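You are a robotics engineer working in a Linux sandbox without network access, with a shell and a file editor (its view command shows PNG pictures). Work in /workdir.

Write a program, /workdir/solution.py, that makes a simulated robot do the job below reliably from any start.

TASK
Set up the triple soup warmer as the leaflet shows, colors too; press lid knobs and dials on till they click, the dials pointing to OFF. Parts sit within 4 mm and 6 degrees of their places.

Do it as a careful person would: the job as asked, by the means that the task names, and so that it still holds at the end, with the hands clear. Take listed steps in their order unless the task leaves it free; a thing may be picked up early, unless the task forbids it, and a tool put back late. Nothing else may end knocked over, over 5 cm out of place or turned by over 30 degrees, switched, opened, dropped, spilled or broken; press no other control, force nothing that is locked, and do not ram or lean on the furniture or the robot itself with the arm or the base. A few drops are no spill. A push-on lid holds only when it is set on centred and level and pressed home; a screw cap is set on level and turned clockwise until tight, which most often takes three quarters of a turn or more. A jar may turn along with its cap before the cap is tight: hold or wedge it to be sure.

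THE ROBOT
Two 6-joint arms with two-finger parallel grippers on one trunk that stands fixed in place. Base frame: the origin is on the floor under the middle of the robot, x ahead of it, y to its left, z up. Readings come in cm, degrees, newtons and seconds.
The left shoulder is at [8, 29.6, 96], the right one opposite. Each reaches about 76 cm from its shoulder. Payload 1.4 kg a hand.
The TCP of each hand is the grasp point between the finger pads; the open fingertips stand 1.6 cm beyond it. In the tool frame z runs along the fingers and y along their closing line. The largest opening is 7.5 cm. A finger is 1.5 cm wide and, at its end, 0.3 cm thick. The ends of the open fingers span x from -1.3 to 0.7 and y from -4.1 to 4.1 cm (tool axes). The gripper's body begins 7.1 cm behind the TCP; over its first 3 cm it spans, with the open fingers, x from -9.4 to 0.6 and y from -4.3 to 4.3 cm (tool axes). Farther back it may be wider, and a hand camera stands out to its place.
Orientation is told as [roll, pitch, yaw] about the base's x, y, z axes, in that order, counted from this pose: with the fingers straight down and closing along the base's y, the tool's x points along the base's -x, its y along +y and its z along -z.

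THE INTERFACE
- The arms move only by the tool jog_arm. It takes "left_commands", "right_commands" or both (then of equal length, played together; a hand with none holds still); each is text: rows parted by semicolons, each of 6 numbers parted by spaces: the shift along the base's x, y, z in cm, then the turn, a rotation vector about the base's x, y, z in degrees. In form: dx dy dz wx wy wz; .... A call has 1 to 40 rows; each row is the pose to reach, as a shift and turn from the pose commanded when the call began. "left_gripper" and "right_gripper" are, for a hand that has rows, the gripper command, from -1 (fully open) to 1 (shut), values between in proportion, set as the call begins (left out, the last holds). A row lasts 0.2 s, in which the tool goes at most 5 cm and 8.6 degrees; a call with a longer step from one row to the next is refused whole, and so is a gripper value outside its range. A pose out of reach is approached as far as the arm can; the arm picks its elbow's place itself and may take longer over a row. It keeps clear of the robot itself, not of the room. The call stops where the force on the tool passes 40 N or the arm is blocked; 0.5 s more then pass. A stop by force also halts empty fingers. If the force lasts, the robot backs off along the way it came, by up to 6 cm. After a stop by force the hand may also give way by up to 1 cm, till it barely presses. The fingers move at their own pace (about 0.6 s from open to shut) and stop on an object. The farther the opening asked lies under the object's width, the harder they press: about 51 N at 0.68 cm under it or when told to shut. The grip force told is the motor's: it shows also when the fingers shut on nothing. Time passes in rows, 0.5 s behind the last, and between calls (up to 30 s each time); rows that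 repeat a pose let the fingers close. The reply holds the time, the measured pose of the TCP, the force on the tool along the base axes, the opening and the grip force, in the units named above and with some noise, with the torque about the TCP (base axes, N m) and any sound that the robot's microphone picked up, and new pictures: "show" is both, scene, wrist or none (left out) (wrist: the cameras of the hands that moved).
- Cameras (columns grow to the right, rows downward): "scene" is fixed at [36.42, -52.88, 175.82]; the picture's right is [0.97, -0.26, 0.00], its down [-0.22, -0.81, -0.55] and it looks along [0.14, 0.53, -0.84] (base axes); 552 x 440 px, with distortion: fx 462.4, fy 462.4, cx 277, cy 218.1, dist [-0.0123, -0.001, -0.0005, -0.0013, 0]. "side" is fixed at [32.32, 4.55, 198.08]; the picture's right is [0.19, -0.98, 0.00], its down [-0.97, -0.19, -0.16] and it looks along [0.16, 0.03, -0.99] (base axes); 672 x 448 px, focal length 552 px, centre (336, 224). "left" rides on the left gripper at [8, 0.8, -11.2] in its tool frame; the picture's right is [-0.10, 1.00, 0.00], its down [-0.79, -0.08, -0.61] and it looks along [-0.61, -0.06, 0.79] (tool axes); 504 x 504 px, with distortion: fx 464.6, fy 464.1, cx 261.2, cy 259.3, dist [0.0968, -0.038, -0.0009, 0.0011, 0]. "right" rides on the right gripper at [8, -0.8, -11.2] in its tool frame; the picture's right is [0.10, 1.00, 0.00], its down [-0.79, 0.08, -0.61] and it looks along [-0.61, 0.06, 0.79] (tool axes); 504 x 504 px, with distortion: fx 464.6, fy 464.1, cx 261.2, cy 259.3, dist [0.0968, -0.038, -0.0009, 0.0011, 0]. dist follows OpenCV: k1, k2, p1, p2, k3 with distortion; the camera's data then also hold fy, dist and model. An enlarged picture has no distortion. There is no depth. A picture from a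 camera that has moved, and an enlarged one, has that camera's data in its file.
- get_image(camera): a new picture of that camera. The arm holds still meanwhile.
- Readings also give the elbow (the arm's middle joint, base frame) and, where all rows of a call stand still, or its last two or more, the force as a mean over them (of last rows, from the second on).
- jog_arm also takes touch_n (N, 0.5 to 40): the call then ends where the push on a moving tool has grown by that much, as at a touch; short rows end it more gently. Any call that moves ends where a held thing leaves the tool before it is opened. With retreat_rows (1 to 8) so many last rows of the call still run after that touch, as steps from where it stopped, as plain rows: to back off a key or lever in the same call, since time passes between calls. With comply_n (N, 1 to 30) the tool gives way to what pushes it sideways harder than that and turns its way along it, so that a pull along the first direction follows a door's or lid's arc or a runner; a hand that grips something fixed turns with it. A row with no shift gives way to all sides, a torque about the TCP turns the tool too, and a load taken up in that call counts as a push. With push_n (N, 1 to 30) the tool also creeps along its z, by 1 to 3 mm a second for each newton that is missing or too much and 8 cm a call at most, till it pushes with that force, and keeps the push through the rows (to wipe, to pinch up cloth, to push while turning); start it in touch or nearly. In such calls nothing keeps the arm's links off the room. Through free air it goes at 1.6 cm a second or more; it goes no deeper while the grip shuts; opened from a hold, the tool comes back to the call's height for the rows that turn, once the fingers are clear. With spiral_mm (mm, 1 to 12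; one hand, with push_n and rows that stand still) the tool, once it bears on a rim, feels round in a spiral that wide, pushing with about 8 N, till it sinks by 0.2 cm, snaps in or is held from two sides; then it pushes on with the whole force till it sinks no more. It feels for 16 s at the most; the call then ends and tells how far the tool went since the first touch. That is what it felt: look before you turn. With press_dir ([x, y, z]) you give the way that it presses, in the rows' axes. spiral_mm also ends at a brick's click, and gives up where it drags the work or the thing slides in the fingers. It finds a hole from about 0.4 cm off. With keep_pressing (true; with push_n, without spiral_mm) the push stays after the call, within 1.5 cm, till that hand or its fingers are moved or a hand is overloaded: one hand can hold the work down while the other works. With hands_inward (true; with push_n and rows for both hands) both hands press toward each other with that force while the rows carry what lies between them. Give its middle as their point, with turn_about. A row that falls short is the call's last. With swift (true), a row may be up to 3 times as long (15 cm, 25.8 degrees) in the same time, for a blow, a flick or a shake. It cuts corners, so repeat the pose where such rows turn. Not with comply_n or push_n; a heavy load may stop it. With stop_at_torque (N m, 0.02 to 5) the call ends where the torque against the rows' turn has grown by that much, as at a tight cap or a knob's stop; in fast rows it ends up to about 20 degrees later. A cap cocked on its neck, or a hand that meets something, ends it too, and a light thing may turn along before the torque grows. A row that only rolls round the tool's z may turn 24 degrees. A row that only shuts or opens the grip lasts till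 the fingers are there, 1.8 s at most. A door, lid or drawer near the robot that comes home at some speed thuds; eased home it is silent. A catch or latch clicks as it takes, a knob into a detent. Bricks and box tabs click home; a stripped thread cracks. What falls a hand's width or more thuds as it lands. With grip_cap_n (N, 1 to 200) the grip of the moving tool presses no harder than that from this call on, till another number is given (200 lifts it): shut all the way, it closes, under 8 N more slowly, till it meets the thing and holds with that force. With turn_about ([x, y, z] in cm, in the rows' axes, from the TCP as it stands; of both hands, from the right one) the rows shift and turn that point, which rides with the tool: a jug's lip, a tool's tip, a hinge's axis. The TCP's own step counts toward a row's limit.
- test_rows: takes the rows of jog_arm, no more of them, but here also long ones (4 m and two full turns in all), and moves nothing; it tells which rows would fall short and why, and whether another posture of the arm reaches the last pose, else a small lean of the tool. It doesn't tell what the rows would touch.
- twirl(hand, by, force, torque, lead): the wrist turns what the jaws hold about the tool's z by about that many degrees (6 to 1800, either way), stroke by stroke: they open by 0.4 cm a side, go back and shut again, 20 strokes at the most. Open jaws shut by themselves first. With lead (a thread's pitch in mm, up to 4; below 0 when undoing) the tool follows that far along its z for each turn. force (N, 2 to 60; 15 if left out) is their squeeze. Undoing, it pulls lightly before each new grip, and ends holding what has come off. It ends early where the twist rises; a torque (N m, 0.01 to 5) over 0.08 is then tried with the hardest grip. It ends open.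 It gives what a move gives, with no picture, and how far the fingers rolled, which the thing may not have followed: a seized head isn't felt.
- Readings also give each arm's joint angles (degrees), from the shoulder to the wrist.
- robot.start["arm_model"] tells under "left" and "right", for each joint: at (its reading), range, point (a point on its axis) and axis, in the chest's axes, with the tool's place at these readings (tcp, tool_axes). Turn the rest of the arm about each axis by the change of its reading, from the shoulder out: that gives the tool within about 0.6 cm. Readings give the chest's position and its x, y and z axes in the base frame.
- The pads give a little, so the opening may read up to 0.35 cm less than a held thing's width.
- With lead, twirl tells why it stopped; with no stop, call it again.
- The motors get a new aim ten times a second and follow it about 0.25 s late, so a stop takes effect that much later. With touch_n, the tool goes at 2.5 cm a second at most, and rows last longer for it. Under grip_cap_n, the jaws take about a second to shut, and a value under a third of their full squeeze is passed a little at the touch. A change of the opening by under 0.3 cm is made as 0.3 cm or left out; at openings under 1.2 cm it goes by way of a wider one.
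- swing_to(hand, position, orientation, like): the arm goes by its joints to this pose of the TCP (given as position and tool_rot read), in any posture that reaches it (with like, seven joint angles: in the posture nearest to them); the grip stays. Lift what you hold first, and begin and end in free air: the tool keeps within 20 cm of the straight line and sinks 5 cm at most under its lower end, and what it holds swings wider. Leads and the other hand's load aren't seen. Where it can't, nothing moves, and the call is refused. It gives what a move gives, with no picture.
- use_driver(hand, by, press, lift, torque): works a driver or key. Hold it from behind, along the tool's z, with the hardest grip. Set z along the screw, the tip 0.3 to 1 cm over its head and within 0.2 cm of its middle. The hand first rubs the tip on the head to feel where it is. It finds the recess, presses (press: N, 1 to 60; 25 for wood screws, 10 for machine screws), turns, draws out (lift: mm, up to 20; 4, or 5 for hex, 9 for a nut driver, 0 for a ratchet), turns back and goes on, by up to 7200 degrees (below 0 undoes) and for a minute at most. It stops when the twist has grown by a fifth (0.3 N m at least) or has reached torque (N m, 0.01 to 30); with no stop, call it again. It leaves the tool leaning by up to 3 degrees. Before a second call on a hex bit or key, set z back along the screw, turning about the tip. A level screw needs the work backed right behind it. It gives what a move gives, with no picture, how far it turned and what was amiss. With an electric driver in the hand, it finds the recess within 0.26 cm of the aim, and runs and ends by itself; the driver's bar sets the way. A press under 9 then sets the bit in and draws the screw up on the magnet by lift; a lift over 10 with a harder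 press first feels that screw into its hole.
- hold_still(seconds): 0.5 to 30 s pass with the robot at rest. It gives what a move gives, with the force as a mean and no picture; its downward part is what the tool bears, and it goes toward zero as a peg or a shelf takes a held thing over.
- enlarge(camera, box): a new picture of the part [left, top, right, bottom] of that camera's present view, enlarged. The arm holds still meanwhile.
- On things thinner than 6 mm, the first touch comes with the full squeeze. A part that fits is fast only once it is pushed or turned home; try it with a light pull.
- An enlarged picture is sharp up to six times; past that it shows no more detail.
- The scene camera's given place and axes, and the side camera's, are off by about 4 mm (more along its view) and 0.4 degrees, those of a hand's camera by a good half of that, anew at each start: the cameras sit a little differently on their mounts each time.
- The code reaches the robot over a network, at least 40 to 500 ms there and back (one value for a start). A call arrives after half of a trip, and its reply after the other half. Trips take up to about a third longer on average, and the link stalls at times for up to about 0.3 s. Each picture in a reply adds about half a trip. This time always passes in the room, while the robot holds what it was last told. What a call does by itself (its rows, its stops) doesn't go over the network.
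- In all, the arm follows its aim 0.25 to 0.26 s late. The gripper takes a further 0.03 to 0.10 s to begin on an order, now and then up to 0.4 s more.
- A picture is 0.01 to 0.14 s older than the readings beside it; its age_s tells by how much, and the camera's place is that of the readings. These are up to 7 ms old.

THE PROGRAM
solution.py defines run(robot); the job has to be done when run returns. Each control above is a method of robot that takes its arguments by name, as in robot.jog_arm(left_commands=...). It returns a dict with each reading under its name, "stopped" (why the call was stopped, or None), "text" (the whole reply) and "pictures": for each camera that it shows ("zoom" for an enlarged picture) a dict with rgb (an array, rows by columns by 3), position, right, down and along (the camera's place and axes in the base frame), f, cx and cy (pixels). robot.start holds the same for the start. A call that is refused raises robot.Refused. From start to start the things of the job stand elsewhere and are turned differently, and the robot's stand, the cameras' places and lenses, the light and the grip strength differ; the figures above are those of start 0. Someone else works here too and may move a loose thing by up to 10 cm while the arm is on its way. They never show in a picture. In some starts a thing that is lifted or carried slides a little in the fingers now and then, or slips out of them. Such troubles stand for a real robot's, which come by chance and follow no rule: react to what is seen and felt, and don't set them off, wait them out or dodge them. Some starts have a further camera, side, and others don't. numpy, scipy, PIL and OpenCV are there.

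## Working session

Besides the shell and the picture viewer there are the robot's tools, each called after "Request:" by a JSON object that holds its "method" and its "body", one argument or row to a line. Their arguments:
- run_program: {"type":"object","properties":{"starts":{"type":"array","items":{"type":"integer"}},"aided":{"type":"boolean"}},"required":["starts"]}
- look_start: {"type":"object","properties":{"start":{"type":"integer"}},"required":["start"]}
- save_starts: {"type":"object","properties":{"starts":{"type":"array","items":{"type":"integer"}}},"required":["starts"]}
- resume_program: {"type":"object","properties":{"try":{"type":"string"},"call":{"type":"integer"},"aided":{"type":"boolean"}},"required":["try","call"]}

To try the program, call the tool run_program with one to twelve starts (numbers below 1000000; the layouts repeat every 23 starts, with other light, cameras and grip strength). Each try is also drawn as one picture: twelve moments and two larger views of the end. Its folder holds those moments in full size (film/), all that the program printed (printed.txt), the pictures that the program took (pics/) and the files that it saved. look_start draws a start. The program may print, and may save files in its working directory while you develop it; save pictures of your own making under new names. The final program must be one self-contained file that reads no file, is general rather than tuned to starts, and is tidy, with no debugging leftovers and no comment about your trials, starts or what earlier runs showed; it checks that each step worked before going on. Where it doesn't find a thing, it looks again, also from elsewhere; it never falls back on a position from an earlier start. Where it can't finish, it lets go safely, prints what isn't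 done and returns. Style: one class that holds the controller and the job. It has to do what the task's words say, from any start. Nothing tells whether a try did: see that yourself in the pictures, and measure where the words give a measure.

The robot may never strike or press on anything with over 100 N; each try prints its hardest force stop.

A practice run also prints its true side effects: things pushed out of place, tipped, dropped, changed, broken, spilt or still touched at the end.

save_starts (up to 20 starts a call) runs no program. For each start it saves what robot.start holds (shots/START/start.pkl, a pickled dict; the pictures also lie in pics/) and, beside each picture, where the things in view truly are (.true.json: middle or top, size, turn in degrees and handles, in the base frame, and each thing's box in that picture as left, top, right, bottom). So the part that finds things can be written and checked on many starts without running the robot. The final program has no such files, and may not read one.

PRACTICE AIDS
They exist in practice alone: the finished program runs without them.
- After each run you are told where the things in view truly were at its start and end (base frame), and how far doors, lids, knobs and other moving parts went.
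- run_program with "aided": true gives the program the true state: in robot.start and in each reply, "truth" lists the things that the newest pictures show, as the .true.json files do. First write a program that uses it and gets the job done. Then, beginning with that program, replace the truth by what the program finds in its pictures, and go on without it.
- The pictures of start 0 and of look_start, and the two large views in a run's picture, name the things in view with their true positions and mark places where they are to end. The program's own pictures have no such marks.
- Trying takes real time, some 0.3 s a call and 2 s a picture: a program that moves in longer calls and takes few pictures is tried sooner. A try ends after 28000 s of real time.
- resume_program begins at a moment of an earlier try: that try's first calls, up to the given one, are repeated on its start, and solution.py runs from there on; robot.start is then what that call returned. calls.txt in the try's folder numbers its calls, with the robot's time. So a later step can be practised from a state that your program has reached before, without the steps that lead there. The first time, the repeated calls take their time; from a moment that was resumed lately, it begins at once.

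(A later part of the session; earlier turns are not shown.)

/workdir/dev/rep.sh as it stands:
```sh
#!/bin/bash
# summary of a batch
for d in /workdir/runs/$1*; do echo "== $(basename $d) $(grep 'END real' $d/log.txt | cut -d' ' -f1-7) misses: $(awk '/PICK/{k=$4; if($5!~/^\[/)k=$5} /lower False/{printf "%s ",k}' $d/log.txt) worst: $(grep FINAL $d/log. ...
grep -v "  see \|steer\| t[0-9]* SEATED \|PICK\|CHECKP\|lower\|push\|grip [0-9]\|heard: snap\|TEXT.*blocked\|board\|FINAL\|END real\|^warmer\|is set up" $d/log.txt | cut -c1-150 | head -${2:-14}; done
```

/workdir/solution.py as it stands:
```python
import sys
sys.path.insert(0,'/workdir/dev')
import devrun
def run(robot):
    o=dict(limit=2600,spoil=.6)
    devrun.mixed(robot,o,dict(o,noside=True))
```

Request:
{"method": "run_program", "body": {
  "starts": [144,130,131,133,137,142,147,152,139,140,145,150]
}}

```text
start 144: the program ran to its end; ended at 1316 s after 633 calls; force stops 0; side effects: none; picture: runs/037_start144/film.png
truly, at the start (base frame, cm): warmer base middle [64.8, 17.6, 77.6], turned -91.0 degrees; small cream crock middle [64.9, 53.9, 78.4], turned -80.0 degrees; small crock lid middle [63.7, -13.2, 76.8], turned -90.0 degrees; lid rest middle [44.4, 36.9, 78.9], turned -85.0 degrees; potato soup marker middle [47.2, 2.0, 76.7], turned -85.0 degrees; small red crock middle [48.3, 64.7, 78.4], turned -80.0 degrees; small crock lid middle [49.3, -26.8, 76.8], turned -90.0 degrees; lid rest middle [45.0, 29.9, 78.9], turned -85.0 degrees; chili soup marker middle [46.1, 16.0, 76.7], turned -85.0 degrees; small green crock middle [62.5, 67.3, 78.4], turned -80.0 degrees; small crock lid middle [63.7, -26.8, 76.8], turned -90.0 degrees; lid rest middle [45.5, 22.9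, 78.9], turned -85.0 degrees; pea soup marker middle [46.7, 9.0, 76.7], turned -85.0 degrees; steel spoon cup middle [50.8, 51.3, 78.8], turned -80.0 degrees; black lid knob middle [52.0, -9.0, 76.0], turned -90.0 degrees; white heat dial middle [46.0, -9.0, 75.7], turned -65.0 degrees
truly, at the end (base frame, cm): warmer base middle [64.8, 17.6, 77.6], turned -91.0 degrees; small cream crock middle [65.3, 31.2, 79.2], turned -110.0 degrees; small crock lid middle [65.2, 17.6, 84.1], turned -56.0 degrees; lid rest middle [72.4, 31.1, 83.1], turned -91.0 degrees; potato soup marker middle [55.8, 34.4, 79.5], turned -90.0 degrees; small red crock middle [65.3, 17.6, 79.2], turned -139.0 degrees; small crock lid middle [65.2, 31.2, 84.1], turned -40.0 degrees; lid rest middle [72.1, 4.0, 83.1], turned -91.0 degrees; chili soup marker middle [55.7, 20.9, 79.5], turned -90.0 degrees; small green crock middle [65.1, 3.9, 79.2], turned -136.0 degrees; small crock lid middle [65.1, 4.0, 84.1], turned -75.0 degrees; lid rest middle [72.3, 17.5, 83.1], turned -90.0 degrees; pea soup marker middle [55.5, 7.4, 79.5], turned -91.0 degrees; steel spoon cup middle [74.0, 10.8, 80.5], turned -114.0 degrees; black lid knob middle [65.2, 31.2, 86.2], turned -49.0 degrees; white heat dial middle [55.8, 27.8, 78.5], turned -90.0 degrees
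['the lid is off its place', 'The warmer is set up.']

start 130: the program ran to its end; ended at 1619 s after 681 calls; force stops 0; side effects: none; picture: runs/037_start130/film.png
truly, at the start (base frame, cm): warmer base middle [64.3, 18.0, 77.6], turned -90.0 degrees; small cream crock middle [63.8, 50.0, 78.4], turned -89.0 degrees; small crock lid middle [63.7, -13.2, 76.8], turned -90.0 degrees; lid rest middle [46.4, 36.5, 78.9], turned -91.0 degrees; potato soup marker middle [45.8, 1.5, 76.7], turned -91.0 degrees; small red crock middle [49.2, 63.4, 78.4], turned -89.0 degrees; small crock lid middle [49.3, -26.8, 76.8], turned -90.0 degrees; lid rest middle [46.3, 29.5, 78.9], turned -91.0 degrees; chili soup marker middle [46.0, 15.5, 76.7], turned -91.0 degrees; small green crock middle [63.6, 63.6, 78.4], turned -89.0 degrees; small crock lid middle [63.7, -26.8, 76.8], turned -90.0 degrees; lid rest middle [46.2, 22.5, 78.9], turned -91.0 degrees; pea soup marker middle [45.9, 8.5, 76.7], turned -91.0 degrees; steel spoon cup middle [49.4, 49.8, 78.8], turned -89.0 degrees; black lid knob middle [52.0, -9.0, 76.0], turned -90.0 degrees; white heat dial middle [46.0, -9.0, 75.7], turned -65.0 degrees
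truly, at the end (base frame, cm): warmer base middle [64.3, 18.0, 77.6], turned -90.0 degrees; small cream crock middle [64.7, 31.3, 79.2], turned -107.0 degrees; small crock lid middle [64.6, 17.8, 84.1], turned -46.0 degrees; lid rest middle [71.7, 31.5, 83.1], turned -90.0 degrees; potato soup marker middle [55.1, 34.7, 79.5], turned -90.0 degrees; small red crock middle [64.5, 17.8, 79.2], turned -129.0 degrees; small crock lid middle [64.8, 31.2, 84.1], turned -26.0 degrees; lid rest middle [71.7, 4.5, 83.1], turned -90.0 degrees; chili soup marker middle [55.1, 21.1, 79.5], turned -90.0 degrees; small green crock middle [64.6, 4.4, 79.2], turned -134.0 degrees; small crock lid middle [64.8, 4.5, 84.1], turned -89.0 degrees; lid rest middle [71.8, 18.0, 83.1], turned -90.0 degrees; pea soup marker middle [55.1, 7.7, 79.5], turned -90.0 degrees; steel spoon cup middle [73.7, 11.1, 80.5], turned -121.0 degrees; black lid knob middle [64.8, 31.2, 86.2], turned -47.0 degrees; white heat dial middle [55.2, 14.6, 78.5], turned -89.0 degrees
["the dial isn't where it was", 'the red crock slipped out of the fingers', 'the lid slipped out of the fingers', 'The warmer is set up.']

start 131: the program ran to its end; ended at 1798 s after 689 calls; force stops 0; side effects: none; picture: runs/037_start131/film.png
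truly, at the start (base frame, cm): warmer base middle [64.4, 18.3, 77.6], turned -87.0 degrees; small cream crock middle [67.4, 52.5, 78.4], turned -91.0 degrees; small crock lid middle [64.8, -13.0, 76.8], turned -90.0 degrees; lid rest middle [46.1, 34.2, 78.9], turned -91.0 degrees; potato soup marker middle [45.6, -0.8, 76.7], turned -91.0 degrees; small red crock middle [53.3, 66.4, 78.4], turned -91.0 degrees; small crock lid middle [50.3, -26.5, 76.8], turned -90.0 degrees; lid rest middle [46.0, 27.2, 78.9], turned -91.0 degrees; chili soup marker middle [45.8, 13.2, 76.7], turned -91.0 degrees; small green crock middle [67.7, 66.1, 78.4], turned -91.0 degrees; small crock lid middle [64.7, -26.6, 76.8], turned -90.0 degrees; lid rest middle [45.9, 20.2, 78.9], turned -91.0 degrees; pea soup marker middle [45.7, 6.2, 76.7], turned -91.0 degrees; steel spoon cup middle [53.0, 52.8, 78.8], turned -91.0 degrees; black lid knob middle [53.1, -8.7, 76.0], turned -90.0 degrees; white heat dial middle [47.1, -8.6, 75.7], turned -65.0 degrees
truly, at the end (base frame, cm): warmer base middle [64.3, 18.3, 77.6], turned -87.0 degrees; small cream crock middle [63.8, 31.9, 79.2], turned -90.0 degrees; small crock lid middle [64.6, 18.4, 84.1], turned -41.0 degrees; lid rest middle [71.2, 32.1, 83.1], turned -87.0 degrees; potato soup marker middle [54.4, 34.6, 79.5], turned -87.0 degrees; small red crock middle [64.5, 18.5, 79.2], turned -160.0 degrees; small crock lid middle [63.9, 31.8, 84.1], turned -42.0 degrees; lid rest middle [72.4, 5.2, 83.1], turned -87.0 degrees; chili soup marker middle [55.0, 21.1, 79.5], turned -88.0 degrees; small green crock middle [65.4, 4.6, 79.2], turned -128.0 degrees; small crock lid middle [65.4, 4.7, 84.1], turned -89.0 degrees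; lid rest middle [71.8, 18.6, 83.1], turned -87.0 degrees; pea soup marker middle [55.6, 7.6, 79.5], turned -87.0 degrees; steel spoon cup middle [73.9, 12.0, 80.5], turned -127.0 degrees; black lid knob middle [63.9, 31.8, 86.2], turned -48.0 degrees; white heat dial middle [55.4, 14.5, 78.5], turned -87.0 degrees
['the red crock slipped out of the fingers', 'the cream crock slipped out of the fingers', 'the lid is off its place', 'The warmer is set up.']

start 133: the program ran to its end; ended at 1374 s after 608 calls; force stops 0; side effects: none; picture: runs/037_start133/film.png
truly, at the start (base frame, cm): warmer base middle [64.3, 18.0, 77.6], turned -90.0 degrees; small cream crock middle [62.8, 53.0, 78.4], turned -90.0 degrees; small crock lid middle [63.7, -13.2, 76.8], turned -90.0 degrees; lid rest middle [46.0, 34.9, 78.9], turned -90.0 degrees; potato soup marker middle [45.9, -0.1, 76.7], turned -90.0 degrees; small red crock middle [48.4, 66.6, 78.4], turned -90.0 degrees; small crock lid middle [49.3, -26.8, 76.8], turned -90.0 degrees; lid rest middle [46.0, 27.9, 78.9], turned -90.0 degrees; chili soup marker middle [45.9, 13.9, 76.7], turned -90.0 degrees; small green crock middle [62.8, 66.6, 78.4], turned -90.0 degrees; small crock lid middle [63.7, -26.8, 76.8], turned -90.0 degrees; lid rest middle [46.0, 20.9, 78.9], turned -90.0 degrees; pea soup marker middle [45.9, 6.9, 76.7], turned -90.0 degrees; steel spoon cup middle [48.4, 53.0, 78.8], turned -90.0 degrees; black lid knob middle [52.0, -9.0, 76.0], turned -90.0 degrees; white heat dial middle [46.0, -9.0, 75.7], turned -65.0 degrees
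truly, at the end (base frame, cm): warmer base middle [64.3, 18.0, 77.6], turned -90.0 degrees; small cream crock middle [64.6, 31.7, 79.2], turned -116.0 degrees; small crock lid middle [64.7, 18.0, 84.1], turned -50.0 degrees; lid rest middle [71.8, 18.1, 83.1], turned -90.0 degrees; potato soup marker middle [55.0, 34.7, 79.5], turned -90.0 degrees; small red crock middle [64.6, 17.8, 79.2], turned -141.0 degrees; small crock lid middle [64.6, 31.7, 84.1], turned -21.0 degrees; lid rest middle [71.7, 31.5, 83.1], turned -90.0 degrees; chili soup marker middle [55.1, 21.2, 79.5], turned -90.0 degrees; small green crock middle [64.4, 4.3, 79.2], turned -132.0 degrees; small crock lid middle [64.5, 4.2, 84.1], turned -81.0 degrees; lid rest middle [71.7, 4.5, 83.1], turned -90.0 degrees; pea soup marker middle [55.1, 7.7, 79.5], turned -89.0 degrees; steel spoon cup middle [73.6, 11.3, 80.5], turned -122.0 degrees; black lid knob middle [64.6, 31.7, 86.2], turned -53.0 degrees; white heat dial middle [55.2, 14.6, 78.5], turned -91.0 degrees
["the dial isn't where it was", 'The warmer is set up.']

start 137: the program ran to its end; ended at 2124 s after 691 calls; force stops 0; side effects: none; picture: runs/037_start137/film.png
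truly, at the start (base frame, cm): warmer base middle [64.7, 17.3, 77.6], turned -90.0 degrees; small cream crock middle [64.9, 50.9, 78.4], turned -83.0 degrees; small crock lid middle [64.9, -13.3, 76.8], turned -91.0 degrees; lid rest middle [45.3, 36.2, 78.9], turned -88.0 degrees; potato soup marker middle [46.3, 1.2, 76.7], turned -88.0 degrees; small red crock middle [49.0, 62.8, 78.4], turned -83.0 degrees; small crock lid middle [50.4, -26.7, 76.8], turned -91.0 degrees; lid rest middle [45.5, 29.2, 78.9], turned -88.0 degrees; chili soup marker middle [45.9, 15.2, 76.7], turned -88.0 degrees; small green crock middle [63.4, 64.5, 78.4], turned -83.0 degrees; small crock lid middle [64.8, -26.9, 76.8], turned -91.0 degrees; lid rest middle [45.7, 22.2, 78.9], turned -88.0 degrees; pea soup marker middle [46.1, 8.2, 76.7], turned -88.0 degrees; steel spoon cup middle [50.6, 49.3, 78.8], turned -83.0 degrees; black lid knob middle [53.3, -8.9, 76.0], turned -91.0 degrees; white heat dial middle [47.3, -8.9, 75.7], turned -66.0 degrees
truly, at the end (base frame, cm): warmer base middle [64.7, 17.3, 77.6], turned -90.0 degrees; small cream crock middle [65.1, 31.0, 79.2], turned -106.0 degrees; small crock lid middle [65.1, 17.5, 84.1], turned -50.0 degrees; lid rest middle [81.8, 24.9, 76.5], turned -5.0 degrees; potato soup marker middle [55.4, 34.0, 79.5], turned -89.0 degrees; small red crock middle [65.2, 17.4, 79.2], turned -129.0 degrees; small crock lid middle [65.0, 30.9, 84.1], turned -48.0 degrees; lid rest middle [72.2, 3.8, 83.1], turned -90.0 degrees; chili soup marker middle [55.6, 20.5, 79.5], turned -90.0 degrees; small green crock middle [65.2, 3.7, 79.2], turned -133.0 degrees; small crock lid middle [65.2, 3.7, 84.1], turned -89.0 degrees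; lid rest middle [72.2, 17.4, 83.1], turned -89.0 degrees; pea soup marker middle [55.6, 7.0, 79.5], turned -90.0 degrees; steel spoon cup middle [74.1, 10.6, 80.5], turned -114.0 degrees; black lid knob middle [65.0, 30.9, 86.2], turned -55.0 degrees; white heat dial middle [55.6, 27.3, 78.5], turned -89.0 degrees
['the rest is off its place', "I can't find the rest", "I can't find the rest", 'Not done: the left rest']

start 142: the program ran to its end; ended at 1250 s after 548 calls; force stops 0; side effects: none; picture: runs/037_start142/film.png
truly, at the start (base frame, cm): warmer base middle [64.8, 17.8, 77.6], turned -88.0 degrees; small cream crock middle [69.9, 52.7, 78.4], turned -77.0 degrees; small crock lid middle [63.7, -13.2, 76.8], turned -90.0 degrees; lid rest middle [44.9, 33.9, 78.9], turned -90.0 degrees; potato soup marker middle [44.9, -1.1, 76.7], turned -90.0 degrees; small red crock middle [52.8, 62.7, 78.4], turned -77.0 degrees; small crock lid middle [49.3, -26.8, 76.8], turned -90.0 degrees; lid rest middle [44.9, 26.9, 78.9], turned -90.0 degrees; chili soup marker middle [44.9, 12.9, 76.7], turned -90.0 degrees; small green crock middle [66.8, 65.9, 78.4], turned -77.0 degrees; small crock lid middle [63.7, -26.8, 76.8], turned -90.0 degrees; lid rest middle [44.9, 19.9, 78.9], turned -90.0 degrees; pea soup marker middle [44.9, 5.9, 76.7], turned -90.0 degrees; steel spoon cup middle [55.8, 49.5, 78.8], turned -77.0 degrees; black lid knob middle [52.0, -9.0, 76.0], turned -90.0 degrees; white heat dial middle [46.0, -9.0, 75.7], turned -65.0 degrees
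truly, at the end (base frame, cm): warmer base middle [64.8, 17.8, 77.6], turned -88.0 degrees; small cream crock middle [64.6, 31.4, 79.2], turned -98.0 degrees; small crock lid middle [64.6, 31.4, 84.1], turned -28.0 degrees; lid rest middle [71.7, 31.5, 83.1], turned -87.0 degrees; potato soup marker middle [54.9, 34.2, 79.5], turned -88.0 degrees; small red crock middle [64.9, 17.9, 79.2], turned -115.0 degrees; small crock lid middle [65.0, 17.8, 84.1], turned -54.0 degrees; lid rest middle [72.7, 4.5, 83.1], turned -87.0 degrees; chili soup marker middle [55.4, 20.6, 79.5], turned -88.0 degrees; small green crock middle [65.6, 4.1, 79.2], turned -124.0 degrees; small crock lid middle [65.5, 4.2, 84.1], turned -101.0 degrees; lid rest middle [72.3, 18.1, 83.1], turned -88.0 degrees; pea soup marker middle [56.0, 7.1, 79.5], turned -88.0 degrees; steel spoon cup middle [74.4, 11.4, 80.5], turned -112.0 degrees; black lid knob middle [64.6, 31.4, 86.2], turned -51.0 degrees; white heat dial middle [55.3, 27.6, 78.5], turned -87.0 degrees
['the lid slipped out of the fingers', 'The warmer is set up.']

start 147: the program ran to its end; ended at 1043 s after 482 calls; force stops 0; side effects: none; picture: runs/037_start147/film.png
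truly, at the start (base frame, cm): warmer base middle [64.7, 18.9, 77.6], turned -87.0 degrees; small cream crock middle [65.3, 50.2, 78.4], turned -93.0 degrees; small crock lid middle [63.7, -13.2, 76.8], turned -90.0 degrees; lid rest middle [46.0, 34.3, 78.9], turned -90.0 degrees; potato soup marker middle [45.8, -0.7, 76.7], turned -90.0 degrees; small red crock middle [51.7, 64.6, 78.4], turned -93.0 degrees; small crock lid middle [49.3, -26.8, 76.8], turned -90.0 degrees; lid rest middle [46.0, 27.3, 78.9], turned -90.0 degrees; chili soup marker middle [45.9, 13.3, 76.7], turned -90.0 degrees; small green crock middle [66.1, 63.8, 78.4], turned -93.0 degrees; small crock lid middle [63.7, -26.8, 76.8], turned -90.0 degrees; lid rest middle [45.9, 20.3, 78.9], turned -90.0 degrees; pea soup marker middle [45.9, 6.3, 76.7], turned -90.0 degrees; steel spoon cup middle [50.9, 51.1, 78.8], turned -93.0 degrees; black lid knob middle [52.0, -9.0, 76.0], turned -90.0 degrees; white heat dial middle [46.0, -9.0, 75.7], turned -65.0 degrees
truly, at the end (base frame, cm): warmer base middle [64.7, 18.9, 77.6], turned -87.0 degrees; small cream crock middle [64.3, 32.5, 79.2], turned -112.0 degrees; small crock lid middle [64.3, 32.5, 84.1], turned -33.0 degrees; lid rest middle [71.5, 32.7, 83.1], turned -87.0 degrees; potato soup marker middle [54.8, 35.2, 79.5], turned -88.0 degrees; small red crock middle [65.1, 19.0, 79.2], turned -137.0 degrees; small crock lid middle [65.2, 18.9, 84.1], turned -56.0 degrees; lid rest middle [72.8, 5.7, 83.1], turned -87.0 degrees; chili soup marker middle [55.4, 21.7, 79.5], turned -87.0 degrees; small green crock middle [65.7, 5.3, 79.2], turned -124.0 degrees; small crock lid middle [65.7, 5.3, 84.1], turned -88.0 degrees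; lid rest middle [72.2, 19.2, 83.1], turned -88.0 degrees; pea soup marker middle [56.1, 8.2, 79.5], turned -87.0 degrees; steel spoon cup middle [74.3, 12.6, 80.5], turned -126.0 degrees; black lid knob middle [64.3, 32.5, 86.2], turned -48.0 degrees; white heat dial middle [55.8, 15.1, 78.5], turned -87.0 degrees
['The warmer is set up.']

start 152: the program ran to its end; ended at 1391 s after 607 calls; force stops 0; side effects: none; picture: runs/037_start152/film.png
truly, at the start (base frame, cm): warmer base middle [64.3, 18.0, 77.6], turned -90.0 degrees; small cream crock middle [65.4, 50.6, 78.4], turned -91.0 degrees; small crock lid middle [63.7, -13.2, 76.8], turned -90.0 degrees; lid rest middle [44.7, 34.2, 78.9], turned -88.0 degrees; potato soup marker middle [45.9, -0.8, 76.7], turned -88.0 degrees; small red crock middle [51.3, 64.5, 78.4], turned -91.0 degrees; small crock lid middle [49.3, -26.8, 76.8], turned -90.0 degrees; lid rest middle [45.0, 27.2, 78.9], turned -88.0 degrees; chili soup marker middle [45.5, 13.2, 76.7], turned -88.0 degrees; small green crock middle [65.7, 64.2, 78.4], turned -91.0 degrees; small crock lid middle [63.7, -26.8, 76.8], turned -90.0 degrees; lid rest middle [45.2, 20.2, 78.9], turned -88.0 degrees; pea soup marker middle [45.7, 6.2, 76.7], turned -88.0 degrees; steel spoon cup middle [51.0, 50.9, 78.8], turned -91.0 degrees; black lid knob middle [52.0, -9.0, 76.0], turned -90.0 degrees; white heat dial middle [46.0, -9.0, 75.7], turned -65.0 degrees
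truly, at the end (base frame, cm): warmer base middle [64.3, 18.0, 77.6], turned -90.0 degrees; small cream crock middle [64.4, 31.6, 79.2], turned -115.0 degrees; small crock lid middle [64.7, 18.1, 84.1], turned -44.0 degrees; lid rest middle [71.7, 17.9, 83.1], turned -90.0 degrees; potato soup marker middle [55.2, 34.7, 79.5], turned -90.0 degrees; small red crock middle [64.6, 18.2, 79.2], turned -140.0 degrees; small crock lid middle [64.6, 31.5, 84.1], turned -50.0 degrees; lid rest middle [71.8, 31.4, 83.1], turned -90.0 degrees; chili soup marker middle [55.1, 21.2, 79.5], turned -90.0 degrees; small green crock middle [64.7, 4.3, 79.2], turned -134.0 degrees; small crock lid middle [64.6, 4.4, 84.1], turned -106.0 degrees; lid rest middle [71.7, 4.5, 83.1], turned -90.0 degrees; pea soup marker middle [55.1, 7.7, 79.5], turned -91.0 degrees; steel spoon cup middle [73.7, 11.1, 80.5], turned -126.0 degrees; black lid knob middle [64.6, 31.5, 86.2], turned -43.0 degrees; white heat dial middle [55.2, 14.6, 78.5], turned -89.0 degrees
["the lid isn't where it was", 'the lid slipped out of the fingers', 'The warmer is set up.']

start 139: the program ran to its end; ended at 1106 s after 507 calls; force stops 0; side effects: none; picture: runs/037_start139/film.png
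truly, at the start (base frame, cm): warmer base middle [64.3, 18.0, 77.6], turned -90.0 degrees; small cream crock middle [64.7, 48.3, 78.4], turned -90.0 degrees; small crock lid middle [63.7, -13.2, 76.8], turned -90.0 degrees; lid rest middle [44.3, 35.9, 78.9], turned -87.0 degrees; potato soup marker middle [46.1, 0.9, 76.7], turned -87.0 degrees; small red crock middle [50.3, 61.9, 78.4], turned -90.0 degrees; small crock lid middle [49.3, -26.8, 76.8], turned -90.0 degrees; lid rest middle [44.7, 28.9, 78.9], turned -87.0 degrees; chili soup marker middle [45.4, 14.9, 76.7], turned -87.0 degrees; small green crock middle [64.7, 61.9, 78.4], turned -90.0 degrees; small crock lid middle [63.7, -26.8, 76.8], turned -90.0 degrees; lid rest middle [45.0, 21.9, 78.9], turned -87.0 degrees; pea soup marker middle [45.7, 7.9, 76.7], turned -87.0 degrees; steel spoon cup middle [50.3, 48.3, 78.8], turned -90.0 degrees; black lid knob middle [52.0, -9.0, 76.0], turned -90.0 degrees; white heat dial middle [46.0, -9.0, 75.7], turned -65.0 degrees
truly, at the end (base frame, cm): warmer base middle [64.3, 18.0, 77.6], turned -90.0 degrees; small cream crock middle [64.7, 31.6, 79.2], turned -116.0 degrees; small crock lid middle [64.7, 31.6, 84.1], turned -29.0 degrees; lid rest middle [71.7, 31.5, 83.1], turned -90.0 degrees; potato soup marker middle [55.2, 34.7, 79.5], turned -90.0 degrees; small red crock middle [64.7, 18.2, 79.2], turned -132.0 degrees; small crock lid middle [64.7, 18.1, 84.1], turned -60.0 degrees; lid rest middle [71.8, 4.4, 83.1], turned -90.0 degrees; chili soup marker middle [55.1, 21.1, 79.5], turned -91.0 degrees; small green crock middle [64.7, 4.3, 79.2], turned -126.0 degrees; small crock lid middle [64.8, 4.2, 84.1], turned -82.0 degrees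; lid rest middle [71.7, 17.9, 83.1], turned -90.0 degrees; pea soup marker middle [55.1, 7.7, 79.5], turned -90.0 degrees; steel spoon cup middle [73.7, 11.2, 80.5], turned -120.0 degrees; black lid knob middle [64.7, 31.6, 86.2], turned -45.0 degrees; white heat dial middle [55.2, 28.1, 78.5], turned -90.0 degrees
['The warmer is set up.']

start 140: the program ran to its end; ended at 1398 s after 592 calls; force stops 0; side effects: none; picture: runs/037_start140/film.png
truly, at the start (base frame, cm): warmer base middle [64.4, 18.4, 77.6], turned -89.0 degrees; small cream crock middle [65.5, 49.3, 78.4], turned -88.0 degrees; small crock lid middle [64.7, -12.9, 76.8], turned -90.0 degrees; lid rest middle [46.5, 36.4, 78.9], turned -91.0 degrees; potato soup marker middle [45.9, 1.4, 76.7], turned -91.0 degrees; small red crock middle [50.7, 62.5, 78.4], turned -88.0 degrees; small crock lid middle [50.3, -26.5, 76.8], turned -90.0 degrees; lid rest middle [46.4, 29.4, 78.9], turned -91.0 degrees; chili soup marker middle [46.2, 15.4, 76.7], turned -91.0 degrees; small green crock middle [65.1, 62.9, 78.4], turned -88.0 degrees; small crock lid middle [64.7, -26.5, 76.8], turned -90.0 degrees; lid rest middle [46.3, 22.4, 78.9], turned -91.0 degrees; pea soup marker middle [46.1, 8.4, 76.7], turned -91.0 degrees; steel spoon cup middle [51.1, 48.9, 78.8], turned -88.0 degrees; black lid knob middle [53.0, -8.7, 76.0], turned -90.0 degrees; white heat dial middle [47.0, -8.7, 75.7], turned -65.0 degrees
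truly, at the end (base frame, cm): warmer base middle [64.4, 18.4, 77.6], turned -89.0 degrees; small cream crock middle [64.4, 32.0, 79.2], turned -107.0 degrees; small crock lid middle [64.8, 18.4, 84.1], turned -43.0 degrees; lid rest middle [71.6, 32.0, 83.1], turned -89.0 degrees; potato soup marker middle [54.9, 34.9, 79.5], turned -89.0 degrees; small red crock middle [64.9, 18.3, 79.2], turned -132.0 degrees; small crock lid middle [64.5, 32.0, 84.1], turned -28.0 degrees; lid rest middle [72.0, 5.0, 83.1], turned -89.0 degrees; chili soup marker middle [55.1, 21.4, 79.5], turned -89.0 degrees; small green crock middle [64.9, 4.7, 79.2], turned -132.0 degrees; small crock lid middle [65.0, 4.8, 84.1], turned -88.0 degrees; lid rest middle [71.8, 18.5, 83.1], turned -88.0 degrees; pea soup marker middle [55.4, 8.0, 79.5], turned -89.0 degrees; steel spoon cup middle [73.9, 11.7, 80.5], turned -118.0 degrees; black lid knob middle [64.5, 32.0, 86.2], turned -52.0 degrees; white heat dial middle [55.4, 14.8, 78.5], turned -89.0 degrees
['the lid is off its place', 'The warmer is set up.']

start 145: the program ran to its end; ended at 1006 s after 460 calls; force stops 0; side effects: none; picture: runs/037_start145/film.png
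truly, at the start (base frame, cm): warmer base middle [64.8, 18.8, 77.6], turned -92.0 degrees; small cream crock middle [66.1, 55.0, 78.4], turned -79.0 degrees; small crock lid middle [63.7, -13.2, 76.8], turned -90.0 degrees; lid rest middle [44.8, 37.4, 78.9], turned -90.0 degrees; potato soup marker middle [44.7, 2.4, 76.7], turned -90.0 degrees; small red crock middle [49.4, 65.7, 78.4], turned -79.0 degrees; small crock lid middle [49.3, -26.8, 76.8], turned -90.0 degrees; lid rest middle [44.8, 30.4, 78.9], turned -90.0 degrees; chili soup marker middle [44.7, 16.4, 76.7], turned -90.0 degrees; small green crock middle [63.6, 68.4, 78.4], turned -79.0 degrees; small crock lid middle [63.7, -26.8, 76.8], turned -90.0 degrees; lid rest middle [44.8, 23.4, 78.9], turned -90.0 degrees; pea soup marker middle [44.7, 9.4, 76.7], turned -90.0 degrees; steel spoon cup middle [51.9, 52.4, 78.8], turned -79.0 degrees; black lid knob middle [52.0, -9.0, 76.0], turned -90.0 degrees; white heat dial middle [46.0, -9.0, 75.7], turned -65.0 degrees
truly, at the end (base frame, cm): warmer base middle [64.8, 18.8, 77.6], turned -92.0 degrees; small cream crock middle [65.8, 32.4, 79.2], turned -113.0 degrees; small crock lid middle [65.8, 32.4, 84.1], turned -29.0 degrees; lid rest middle [72.8, 32.0, 83.1], turned -92.0 degrees; potato soup marker middle [56.3, 35.8, 79.5], turned -93.0 degrees; small red crock middle [65.2, 19.0, 79.2], turned -127.0 degrees; small crock lid middle [65.1, 18.9, 84.1], turned -55.0 degrees; lid rest middle [72.3, 18.6, 83.1], turned -92.0 degrees; chili soup marker middle [55.7, 22.4, 79.5], turned -92.0 degrees; small green crock middle [64.7, 5.1, 79.2], turned -126.0 degrees; small crock lid middle [64.7, 5.2, 84.1], turned -97.0 degrees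; lid rest middle [71.8, 5.0, 83.1], turned -92.0 degrees; pea soup marker middle [55.3, 8.8, 79.5], turned -92.0 degrees; steel spoon cup middle [73.9, 11.6, 80.5], turned -107.0 degrees; black lid knob middle [65.8, 32.4, 86.2], turned -45.0 degrees; white heat dial middle [56.1, 29.2, 78.5], turned -91.0 degrees
['The warmer is set up.']

start 150: the program ran to its end; ended at 1149 s after 540 calls; force stops 0; side effects: none; picture: runs/037_start150/film.png
truly, at the start (base frame, cm): warmer base middle [64.5, 18.1, 77.6], turned -93.0 degrees; small cream crock middle [62.0, 53.6, 78.4], turned -93.0 degrees; small crock lid middle [63.7, -13.2, 76.8], turned -90.0 degrees; lid rest middle [45.0, 35.4, 78.9], turned -88.0 degrees; potato soup marker middle [46.0, 0.4, 76.7], turned -88.0 degrees; small red crock middle [48.4, 67.9, 78.4], turned -93.0 degrees; small crock lid middle [49.3, -26.8, 76.8], turned -90.0 degrees; lid rest middle [45.2, 28.4, 78.9], turned -88.0 degrees; chili soup marker middle [45.6, 14.4, 76.7], turned -88.0 degrees; small green crock middle [62.7, 67.2, 78.4], turned -93.0 degrees; small crock lid middle [63.7, -26.8, 76.8], turned -90.0 degrees; lid rest middle [45.4, 21.4, 78.9], turned -88.0 degrees; pea soup marker middle [45.8, 7.4, 76.7], turned -88.0 degrees; steel spoon cup middle [47.7, 54.3, 78.8], turned -93.0 degrees; black lid knob middle [52.0, -9.0, 76.0], turned -90.0 degrees; white heat dial middle [46.0, -9.0, 75.7], turned -65.0 degrees
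truly, at the end (base frame, cm): warmer base middle [64.5, 18.1, 77.6], turned -93.0 degrees; small cream crock middle [65.7, 31.7, 79.2], turned -117.0 degrees; small crock lid middle [64.9, 18.5, 84.1], turned -46.0 degrees; lid rest middle [72.6, 31.2, 83.1], turned -92.0 degrees; potato soup marker middle [56.1, 35.2, 79.5], turned -93.0 degrees; small red crock middle [64.9, 18.3, 79.2], turned -141.0 degrees; small crock lid middle [65.8, 31.7, 84.1], turned -43.0 degrees; lid rest middle [71.3, 4.3, 83.1], turned -92.0 degrees; chili soup marker middle [55.5, 21.8, 79.5], turned -93.0 degrees; small green crock middle [64.4, 4.8, 79.2], turned -138.0 degrees; small crock lid middle [64.5, 4.9, 84.1], turned -72.0 degrees; lid rest middle [72.0, 17.8, 83.1], turned -92.0 degrees; pea soup marker middle [54.8, 8.3, 79.5], turned -93.0 degrees; steel spoon cup middle [73.5, 11.0, 80.5], turned -125.0 degrees; black lid knob middle [65.8, 31.7, 86.2], turned -49.0 degrees; white heat dial middle [55.3, 15.2, 78.5], turned -92.0 degrees
['The warmer is set up.']
```

```bash
cd /workdir; cp runs/035_start142/solution.py solution.py; dev/rep.sh 037 20; uptime; nproc
```

```text
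== 037_start130 681 t1589 END real 2412 cpu 698 misses: marker marker  worst: cover cream 0.36
the dial isn't where it was
41 t115 MISHAP in carry_out
42 t119 SEARCH dial [45.95 -8.90 74.81 | -0.1 0.1 24.6] tries 1
49 t134 LOCATE dial [45.94 -8.89 75.  ] 14 ['scene', 'side', 'right'] cpu 87
      CAND 1.06 [46.03 -14.50 74.85 | -0.4 -0.2 -0.0] lean 0 [(38, 0.66), (43, 0.78), (44, 0.74)]
      CAND 0.99 [46.07 -14.60 76.52 | -102.0 -140.5 4.4] lean 173 [(27, 0.82), (33, 0.86), (32, 0.86)]
54 t174 LOCATE dial [ 46.02 -14.52  75.66] 3 ['scene', 'side', 'right'] cpu 11
      CAND 1.59 [46.02 -14.50 74.85 | -0.4 0.2 0.1] lean 0 [(74, 0.83), (87, 0.83), (52, 0.72)]
      CAND 0.93 [46.00 -14.41 76.61 | 0.0 -179.7 0.1] lean 180 [(76, 0.74), (78, 0.63), (44, 0.31)]
54 t174 FOUND dial [46.02 -14.50 74.85 | -0.3 0.2 23.4] lean 0 pointer True tints []
54 t174 NOT SEATED dial [-9.07 -29.20 -2.75 | -0.3 0.2 23.5]
54 t174 NOT SEATED dial [-9.07 -15.70 -2.75 | -0.3 0.2 23.5]
54 t174 REVIEW
    TEXT 281 stopped in row 5 (left hand): the held thing left the tool; the commanded pose is now the measured one
the red crock slipped out of the fingers
283 t650 MISHAP in carry_out
284 t652 SEARCH red crock [50.30 64.74 78.61 | 2.2 -2.1 0.5] tries 1
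290 t665 LOCATE red crock [50.3  64.74 75.  ] 14 ['scene', 'side', 'right', 'left'] cpu 44
      CAND 5.08 [48.59 63.59 74.80 | -0.1 0.0 0.1] lean 0 [(327, 0.86), (364, 0.88), (341, 0.84), (362, 0.78)]
      CAND 0.90 [48.13 63.72 82.26 | 0.7 -179.7 0.5] lean 180 [(182, 0.43), (221, 0.38), (194, 0.34), (191, 0.42)]
== 037_start131 689 t1772 END real 2492 cpu 601 misses:  worst: crock green 0.24
    TEXT 257 stopped in row 8 (left hand): the held thing left the tool; the commanded pose is now the measured one
the red crock slipped out of the fingers
259 t629 MISHAP in carry_out
260 t631 SEARCH red crock [53.26 67.57 90.29 | 3.9 -0.2 -1.4] tries 1
265 t644 LOCATE red crock [53.26 67.57 75.  ] 14 ['scene', 'right', 'left'] cpu 31
      CAND 3.75 [48.73 68.95 74.81 | -0.0 0.1 -0.6] lean 0 [(367, 0.84), (319, 0.81), (376, 0.84)]
      CAND 0.46 [48.56 69.22 82.27 | -0.7 -179.8 0.6] lean 180 [(185, 0.39), (178, 0.32), (232, 0.33)]
270 t687 LOCATE red crock [48.76 68.95 79.36] 3 ['scene', 'right', 'left'] cpu 21
      CAND 3.91 [48.74 68.95 74.81 | -0.0 0.1 0.1] lean 0 [(270, 0.83), (474, 0.87), (332, 0.85)]
      CAND 0.64 [48.55 68.96 82.27 | 1.0 179.9 -0.7] lean 180 [(296, 0.35), (259, 0.39), (184, 0.44)]
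270 t687 FOUND red crock [48.74 68.95 74.81 | -0.0 0.1 0.1] lean 0 pointer False tints [0.58 0.44 0.64]
270 t687 NOT SEATED red crock [-12.75 37.88 -0.75 | 0.0 0.1 -2.5]
270 t687 NOT SEATED red crock [-12.75 51.38 -0.75 | 0.0 0.1 -2.5]
270 t687 NOT SEATED red crock [-12.75 64.88 -0.75 | 0.0 0.1 -2.5]
270 t687 REVIEW
    TEXT 312 stopped in row 7 (left hand): the held thing left the tool; the commanded pose is now the measured one
the cream crock slipped out of the fingers
314 t810 MISHAP in carry_out
315 t812 SEARCH cream crock [68.04 53.28 88.58 | 2.8 -3.6 -1.0] tries 1
320 t823 LOCATE cream crock [68.04 53.28 75.  ] 14 ['scene', 'right', 'left'] cpu 34
== 037_start133 608 t1354 END real 2092 cpu 452 misses: rest  worst: cover green 0.34
the dial isn't where it was
73 t197 MISHAP in carry_out
74 t201 SEARCH dial [46.34 -9.16 74.80 | 0.0 0.0 24.6] tries 1
79 t214 LOCATE dial [46.34 -9.1  75.  ] 14 ['scene', 'right'] cpu 58
      CAND 0.93 [46.71 -13.65 74.84 | -0.2 -0.3 0.0] lean 0 [(49, 0.81), (57, 0.8)]
      CAND 0.64 [46.80 -13.63 76.57 | -168.1 -53.2 8.8] lean 173 [(32, 0.79), (48, 0.74)]
83 t253 LOCATE dial [ 46.7  -13.67  75.65] 3 ['scene', 'right'] cpu 12
      CAND 1.03 [46.70 -13.66 74.84 | 0.0 -0.3 0.1] lean 0 [(74, 0.8), (53, 0.83)]
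      CAND 0.67 [46.75 -13.65 76.55 | 0.7 -173.8 -2.5] lean 174 [(57, 0.71), (47, 0.72)]
83 t253 FOUND dial [46.70 -13.66 74.84 | -0.0 -0.3 25.6] lean 0 pointer True tints []
83 t253 NOT SEATED dial [-8.80 -28.08 -2.75 | -0.0 -0.2 25.9]
83 t253 NOT SEATED dial [-8.80 -14.58 -2.75 | -0.0 -0.2 25.9]
83 t253 REVIEW
475 t1120 SPOIL askew [0.78 0.62 0.  ]
480 t1126 NOT SEATED lid [0.58 0.82 0.31 | 2.9 -5.5 63.0]
496 t1169 CENTRE
503 t1174 CENTRED [-0.05  0.01 -0.13]
527 t1228 SPOIL shift [-0.04 -1.    0.  ]
589 t1338 CENTRE
592 t1338 CENTRED [-0.05 -0.16 -0.19]
== 037_start137 691 t2100 END real 2559 cpu 3553 misses:  worst: crock cream 0.27
400 t863 SPOIL askew [1.   0.01 0.  ]
407 t869 NOT SEATED lid [-0.01 -0.00 0.00 | 0.2 -0.2 56.8]
424 t920 CENTRE
427 t920 CENTRED [-0.09 -0.14 -0.08]
448 t969 SPOIL askew [ 0.24 -0.97  0.  ]
454 t975 SEARCH lid [64.51 30.80 82.06 | 0.2 -0.1 38.1] tries 0
460 t994 LOCATE lid [64.51 30.8  75.  ] 14 ['scene', 'left', 'right'] cpu 125
      CAND 1.14 [65.81 30.94 82.53 | 12.8 -4.6 -144.8] lean 10 [(267, 0.45), (205, 0.6), (188, 0.47)]
      CAND 0.49 [65.56 30.65 84.11 | 0.2 168.3 -2.4] lean 168 [(100, 0.41), (75, 0.46), (41, 0.48)]
466 t1034 LOCATE lid [65.56 30.95 83.66] 3 ['scene', 'left', 'right'] cpu 23
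      CAND 1.37 [65.47 30.98 82.53 | 1.1 -10.2 -17.0] lean 10 [(383, 0.59), (214, 0.4), (349, 0.51)]
      CAND -0.51 [65.18 32.30 86.20 | 23.5 133.3 -9.7] lean 135 [(227, 0.19), (146, 0.17), (263, 0.03)]
466 t1034 FOUND lid [65.47 30.98 82.53 | 1.1 -10.2 -17.0] lean 10 pointer False tints []
466 t1034 NOT SEATED lid [1.24 0.31 0.47 | 2.7 -9.9 1.5]
466 t1034 REVIEW
512 t1136 CENTRE
519 t1141 CENTRED [-0.11 -0.12 -0.09]
522 t1148 REVIEW
529 t1153 NOT SEATED rest [-0.04 0.07 0.02 | 0.2 0.3 1.0]
the rest is off its place
== 037_start139 507 t1086 END real 1557 cpu 351 misses:  worst: cover green 0.36
392 t870 CENTRE
395 t870 CENTRED [-0.08 -0.17 -0.1 ]
416 t923 SPOIL askew [ 0.22 -0.98  0.  ]
423 t929 NOT SEATED lid [0.72 -0.37 0.43 | -6.3 -3.1 70.9]
440 t975 SPOIL shift [ 0.79 -0.62  0.  ]
488 t1071 CENTRE
491 t1071 CENTRED [-0.1  -0.06 -0.22]
494 t1078 REVIEW
== 037_start140 592 t1365 END real 2171 cpu 399 misses:  worst: crock red 0.24
415 t1014 SPOIL askew [0.5  0.86 0.  ]
422 t1021 NOT SEATED lid [0.09 0.39 0.38 | 2.6 -2.2 55.4]
438 t1074 SPOIL shift [ 0.65 -0.76  0.  ]
476 t1157 CENTRE
483 t1164 CENTRED [-0.1   0.04 -0.18]
527 t1266 CENTRE
530 t1266 CENTRED [-0.02 -0.12 -0.12]
533 t1274 REVIEW
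the lid is off its place
565 t1342 CENTRE
572 t1348 CENTRED [-0.05 -0.01 -0.13]
575 t1356 REVIEW
== 037_start142 548 t1226 END real 1784 cpu 382 misses:  worst: crock red 0.22
    TEXT 314 stopped in row 5 (right hand): the held thing left the tool; the commanded pose is now the measured one
the lid slipped out of the fingers
316 t682 MISHAP in carry_out
317 t684 SEARCH lid [63.96 -26.56 77.41 | -0.2 -1.4 0.0] tries 1
322 t696 LOCATE lid [ 63.96 -26.56  75.  ] 14 ['scene', 'side', 'right'] cpu 16
      CAND 4.00 [63.51 -26.49 74.79 | 0.2 0.1 -0.0] lean 0 [(313, 0.97), (322, 0.87), (297, 0.88)]
      CAND 2.08 [63.13 -26.30 76.76 | 113.0 138.7 -0.3] lean 179 [(217, 0.86), (130, 0.75), (170, 0.71)]
327 t723 LOCATE lid [ 63.55 -26.52  75.7 ] 3 ['scene', 'side', 'right'] cpu 16
      CAND 4.34 [63.54 -26.51 74.79 | 0.1 0.0 0.2] lean 0 [(476, 0.86), (481, 0.88), (287, 0.88)]
      CAND 1.69 [63.12 -26.54 76.79 | 136.4 116.0 -0.8] lean 179 [(362, 0.56), (248, 0.64), (210, 0.58)]
327 t723 FOUND lid [63.54 -26.51 74.79 | 0.1 0.0 0.2] lean 0 pointer False tints []
327 t723 NOT SEATED lid [7.91 -57.64 -7.17 | -0.0 0.2 8.8]
327 t723 NOT SEATED lid [16.34 -41.53 -7.30 | 0.1 -0.0 23.1]
327 t723 NOT SEATED lid [18.40 -24.83 -7.27 | 0.0 0.0 40.3]
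327 t723 REVIEW
435 t1012 SPOIL askew [0.35 0.94 0.  ]
440 t1018 NOT SEATED lid [0.76 0.57 0.43 | 1.6 -7.3 47.9]
457 t1071 CENTRE
460 t1071 CENTRED [ 0.2   0.01 -0.09]
480 t1126 CENTRE
== 037_start144 633 t1287 END real 2069 cpu 462 misses:  worst: cup cream 0.26
367 t785 NOT SEATED lid [-1.14 -0.26 0.12 | 0.1 -0.0 62.6]
443 t965 SPOIL askew [-0.54 -0.84  0.  ]
449 t971 NOT SEATED lid [-0.24 0.11 0.34 | -1.2 3.6 55.9]
467 t1022 SPOIL shift [0.86 0.51 0.  ]
510 t1100 CENTRE
523 t1113 CENTRED [-0.1   0.07 -0.18]
567 t1194 CENTRE
570 t1194 CENTRED [ 0.04 -0.04 -0.1 ]
573 t1203 REVIEW
the lid is off its place
606 t1264 CENTRE
613 t1272 CENTRED [-0.07  0.01 -0.13]
616 t1280 REVIEW
== 037_start145 460 t986 END real 1449 cpu 308 misses:  worst: crock red 0.21
386 t854 SPOIL askew [-0.46 -0.89  0.  ]
410 t908 CENTRE
417 t914 CENTRED [ 0.04 -0.16 -0.11]
436 t962 CENTRE
444 t970 CENTRED [-0.12  0.16 -0.13]
447 t977 REVIEW
== 037_start147 482 t1023 END real 1523 cpu 312 misses: rest rest rest  worst: crock green 0.18
419 t907 CENTRE
422 t907 CENTRED [ 0.16 -0.04 -0.12]
440 t958 CENTRE
443 t958 CENTRED [-0.12  0.01 -0.12]
463 t1006 CENTRE
466 t1006 CENTRED [ 0.04  0.15 -0.16]
469 t1014 REVIEW
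== 037_start150 540 t1125 END real 1847 cpu 403 misses:  worst: cover red 0.34
341 t746 NOT SEATED lid [-1.02 -0.56 0.10 | 0.1 0.1 74.0]
414 t921 SPOIL shift [ 0.99 -0.14  0.  ]
455 t1004 SPOIL shift [-0.15  0.99  0.  ]
497 t1082 SPOIL shift [0.46 0.89 0.  ]
523 t1115 REVIEW
== 037_start152 607 t1360 END real 1975 cpu 581 misses:  worst: crock green 0.23
398 t875 CENTRE
405 t881 CENTRED [ 0.02 -0.11 -0.13]
425 t934 CENTRE
432 t940 CENTRED [-0.09 -0.12 -0.21]
451 t991 SPOIL askew [ 0.09 -1.    0.  ]
459 t997 NOT SEATED lid [0.52 0.11 0.03 | -1.3 -1.0 73.1]
the lid isn't where it was
467 t1012 MISHAP in carry_out
468 t1018 SEARCH lid [64.83 4.26 82.16 | -2.0 -0.7 27.4] tries 1
475 t1034 LOCATE lid [64.83  4.26 75.  ] 14 ['scene', 'side', 'left', 'right'] cpu 36
      CAND 1.68 [64.68 3.97 82.58 | -6.5 -7.6 -47.4] lean 10 [(270, 0.51), (286, 0.63), (215, 0.43), (251, 0.47)]
      CAND 0.20 [63.37 3.75 85.95 | -1.7 146.4 -1.3] lean 146 [(141, 0.19), (166, 0.62), (85, 0.18), (108, 0.11)]
482 t1077 LOCATE lid [64.6   4.1  83.72] 3 ['scene', 'side', 'left', 'right'] cpu 26
      CAND 2.53 [64.57 4.24 82.58 | -6.6 -7.6 -47.4] lean 10 [(399, 0.62), (404, 0.69), (221, 0.4), (392, 0.59)]
      CAND 0.37 [63.90 4.20 84.84 | -17.5 148.4 -2.5] lean 149 [(124, 0.03), (122, 0.95), (76, 0.2), (130, 0.13)]
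482 t1077 FOUND lid [64.57 4.24 82.58 | -6.6 -7.6 -47.4] lean 10 pointer False tints []
482 t1077 NOT SEATED lid [1.08 -0.39 0.48 | -3.1 -9.1 -1.7]
482 t1077 REVIEW
    TEXT 509 stopped in row 6 (left hand): the held thing left the tool; the commanded pose is now the measured one
the lid slipped out of the fingers
 02:18:57 up 20:05,  0 users,  load average: 0.90, 0.75, 0.85
2
```

```bash
cd /workdir; for d in runs/037*; do echo $d $(grep CHECKPOINT $d/log.txt | head -1 | awk '{print $NF}') $(grep CHECKPOINT $d/log.txt | tail -1 | awk '{print $NF}') $(stat -c %y $d/log.txt | cut -c12-19) $(stat -c %y $d/film.png | cut -c12-19); done; for d in runs/03[456]*; do echo $d $(stat -c %y $d/solution.py | cut -c12-19) $(stat -c %y $d/film.png | cut -c12-19); done
```

```text
runs/037_start130 00:25:18 01:23:57 01:27:36 00:00:00
runs/037_start131 00:24:20 01:22:27 01:25:25 00:00:00
runs/037_start133 00:24:46 01:12:55 01:15:52 00:00:00
runs/037_start137 00:22:54 01:50:39 02:16:47 00:00:00
runs/037_start139 00:23:55 01:00:53 01:03:49 00:00:00
runs/037_start140 00:23:24 01:10:10 01:14:10 00:00:00
runs/037_start142 00:24:18 01:04:37 01:08:38 00:00:00
runs/037_start144 00:25:07 01:11:48 01:15:50 00:00:00
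runs/037_start145 00:22:56 00:55:13 00:59:26 00:00:00
runs/037_start147 00:22:59 00:57:14 01:01:06 00:00:00
runs/037_start150 00:24:20 01:04:00 01:10:17 00:00:00
runs/037_start152 00:25:10 01:14:05 01:17:31 00:00:00
runs/034_start130 22:07:02 00:00:00
runs/034_start131 22:08:02 00:00:00
runs/034_start132 22:08:03 00:00:00
runs/034_start133 22:07:59 00:00:00
runs/034_start134 22:07:03 00:00:00
runs/034_start135 22:08:03 00:00:00
runs/034_start136 22:07:34 00:00:00
runs/034_start137 22:07:33 00:00:00
runs/034_start138 22:07:03 00:00:00
runs/034_start139 22:07:29 00:00:00
runs/034_start140 22:07:34 00:00:00
runs/034_start141 22:07:04 00:00:00
runs/035_start142 22:50:25 00:00:00
runs/035_start143 22:50:44 00:00:00
runs/035_start144 22:50:47 00:00:00
runs/035_start145 22:51:08 00:00:00
runs/035_start146 22:50:22 00:00:00
runs/035_start147 22:50:46 00:00:00
runs/035_start148 22:50:25 00:00:00
runs/035_start149 22:51:10 00:00:00
runs/035_start150 22:51:11 00:00:00
runs/035_start151 22:50:48 00:00:00
runs/035_start152 22:50:24 00:00:00
runs/036_start133 23:36:54 00:00:00
runs/036_start134 23:37:27 00:00:00
runs/036_start135 23:36:54 00:00:00
runs/036_start136 23:36:54 00:00:00
runs/036_start139 23:36:52 00:00:00
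runs/036_start144 23:37:23 00:00:00
```

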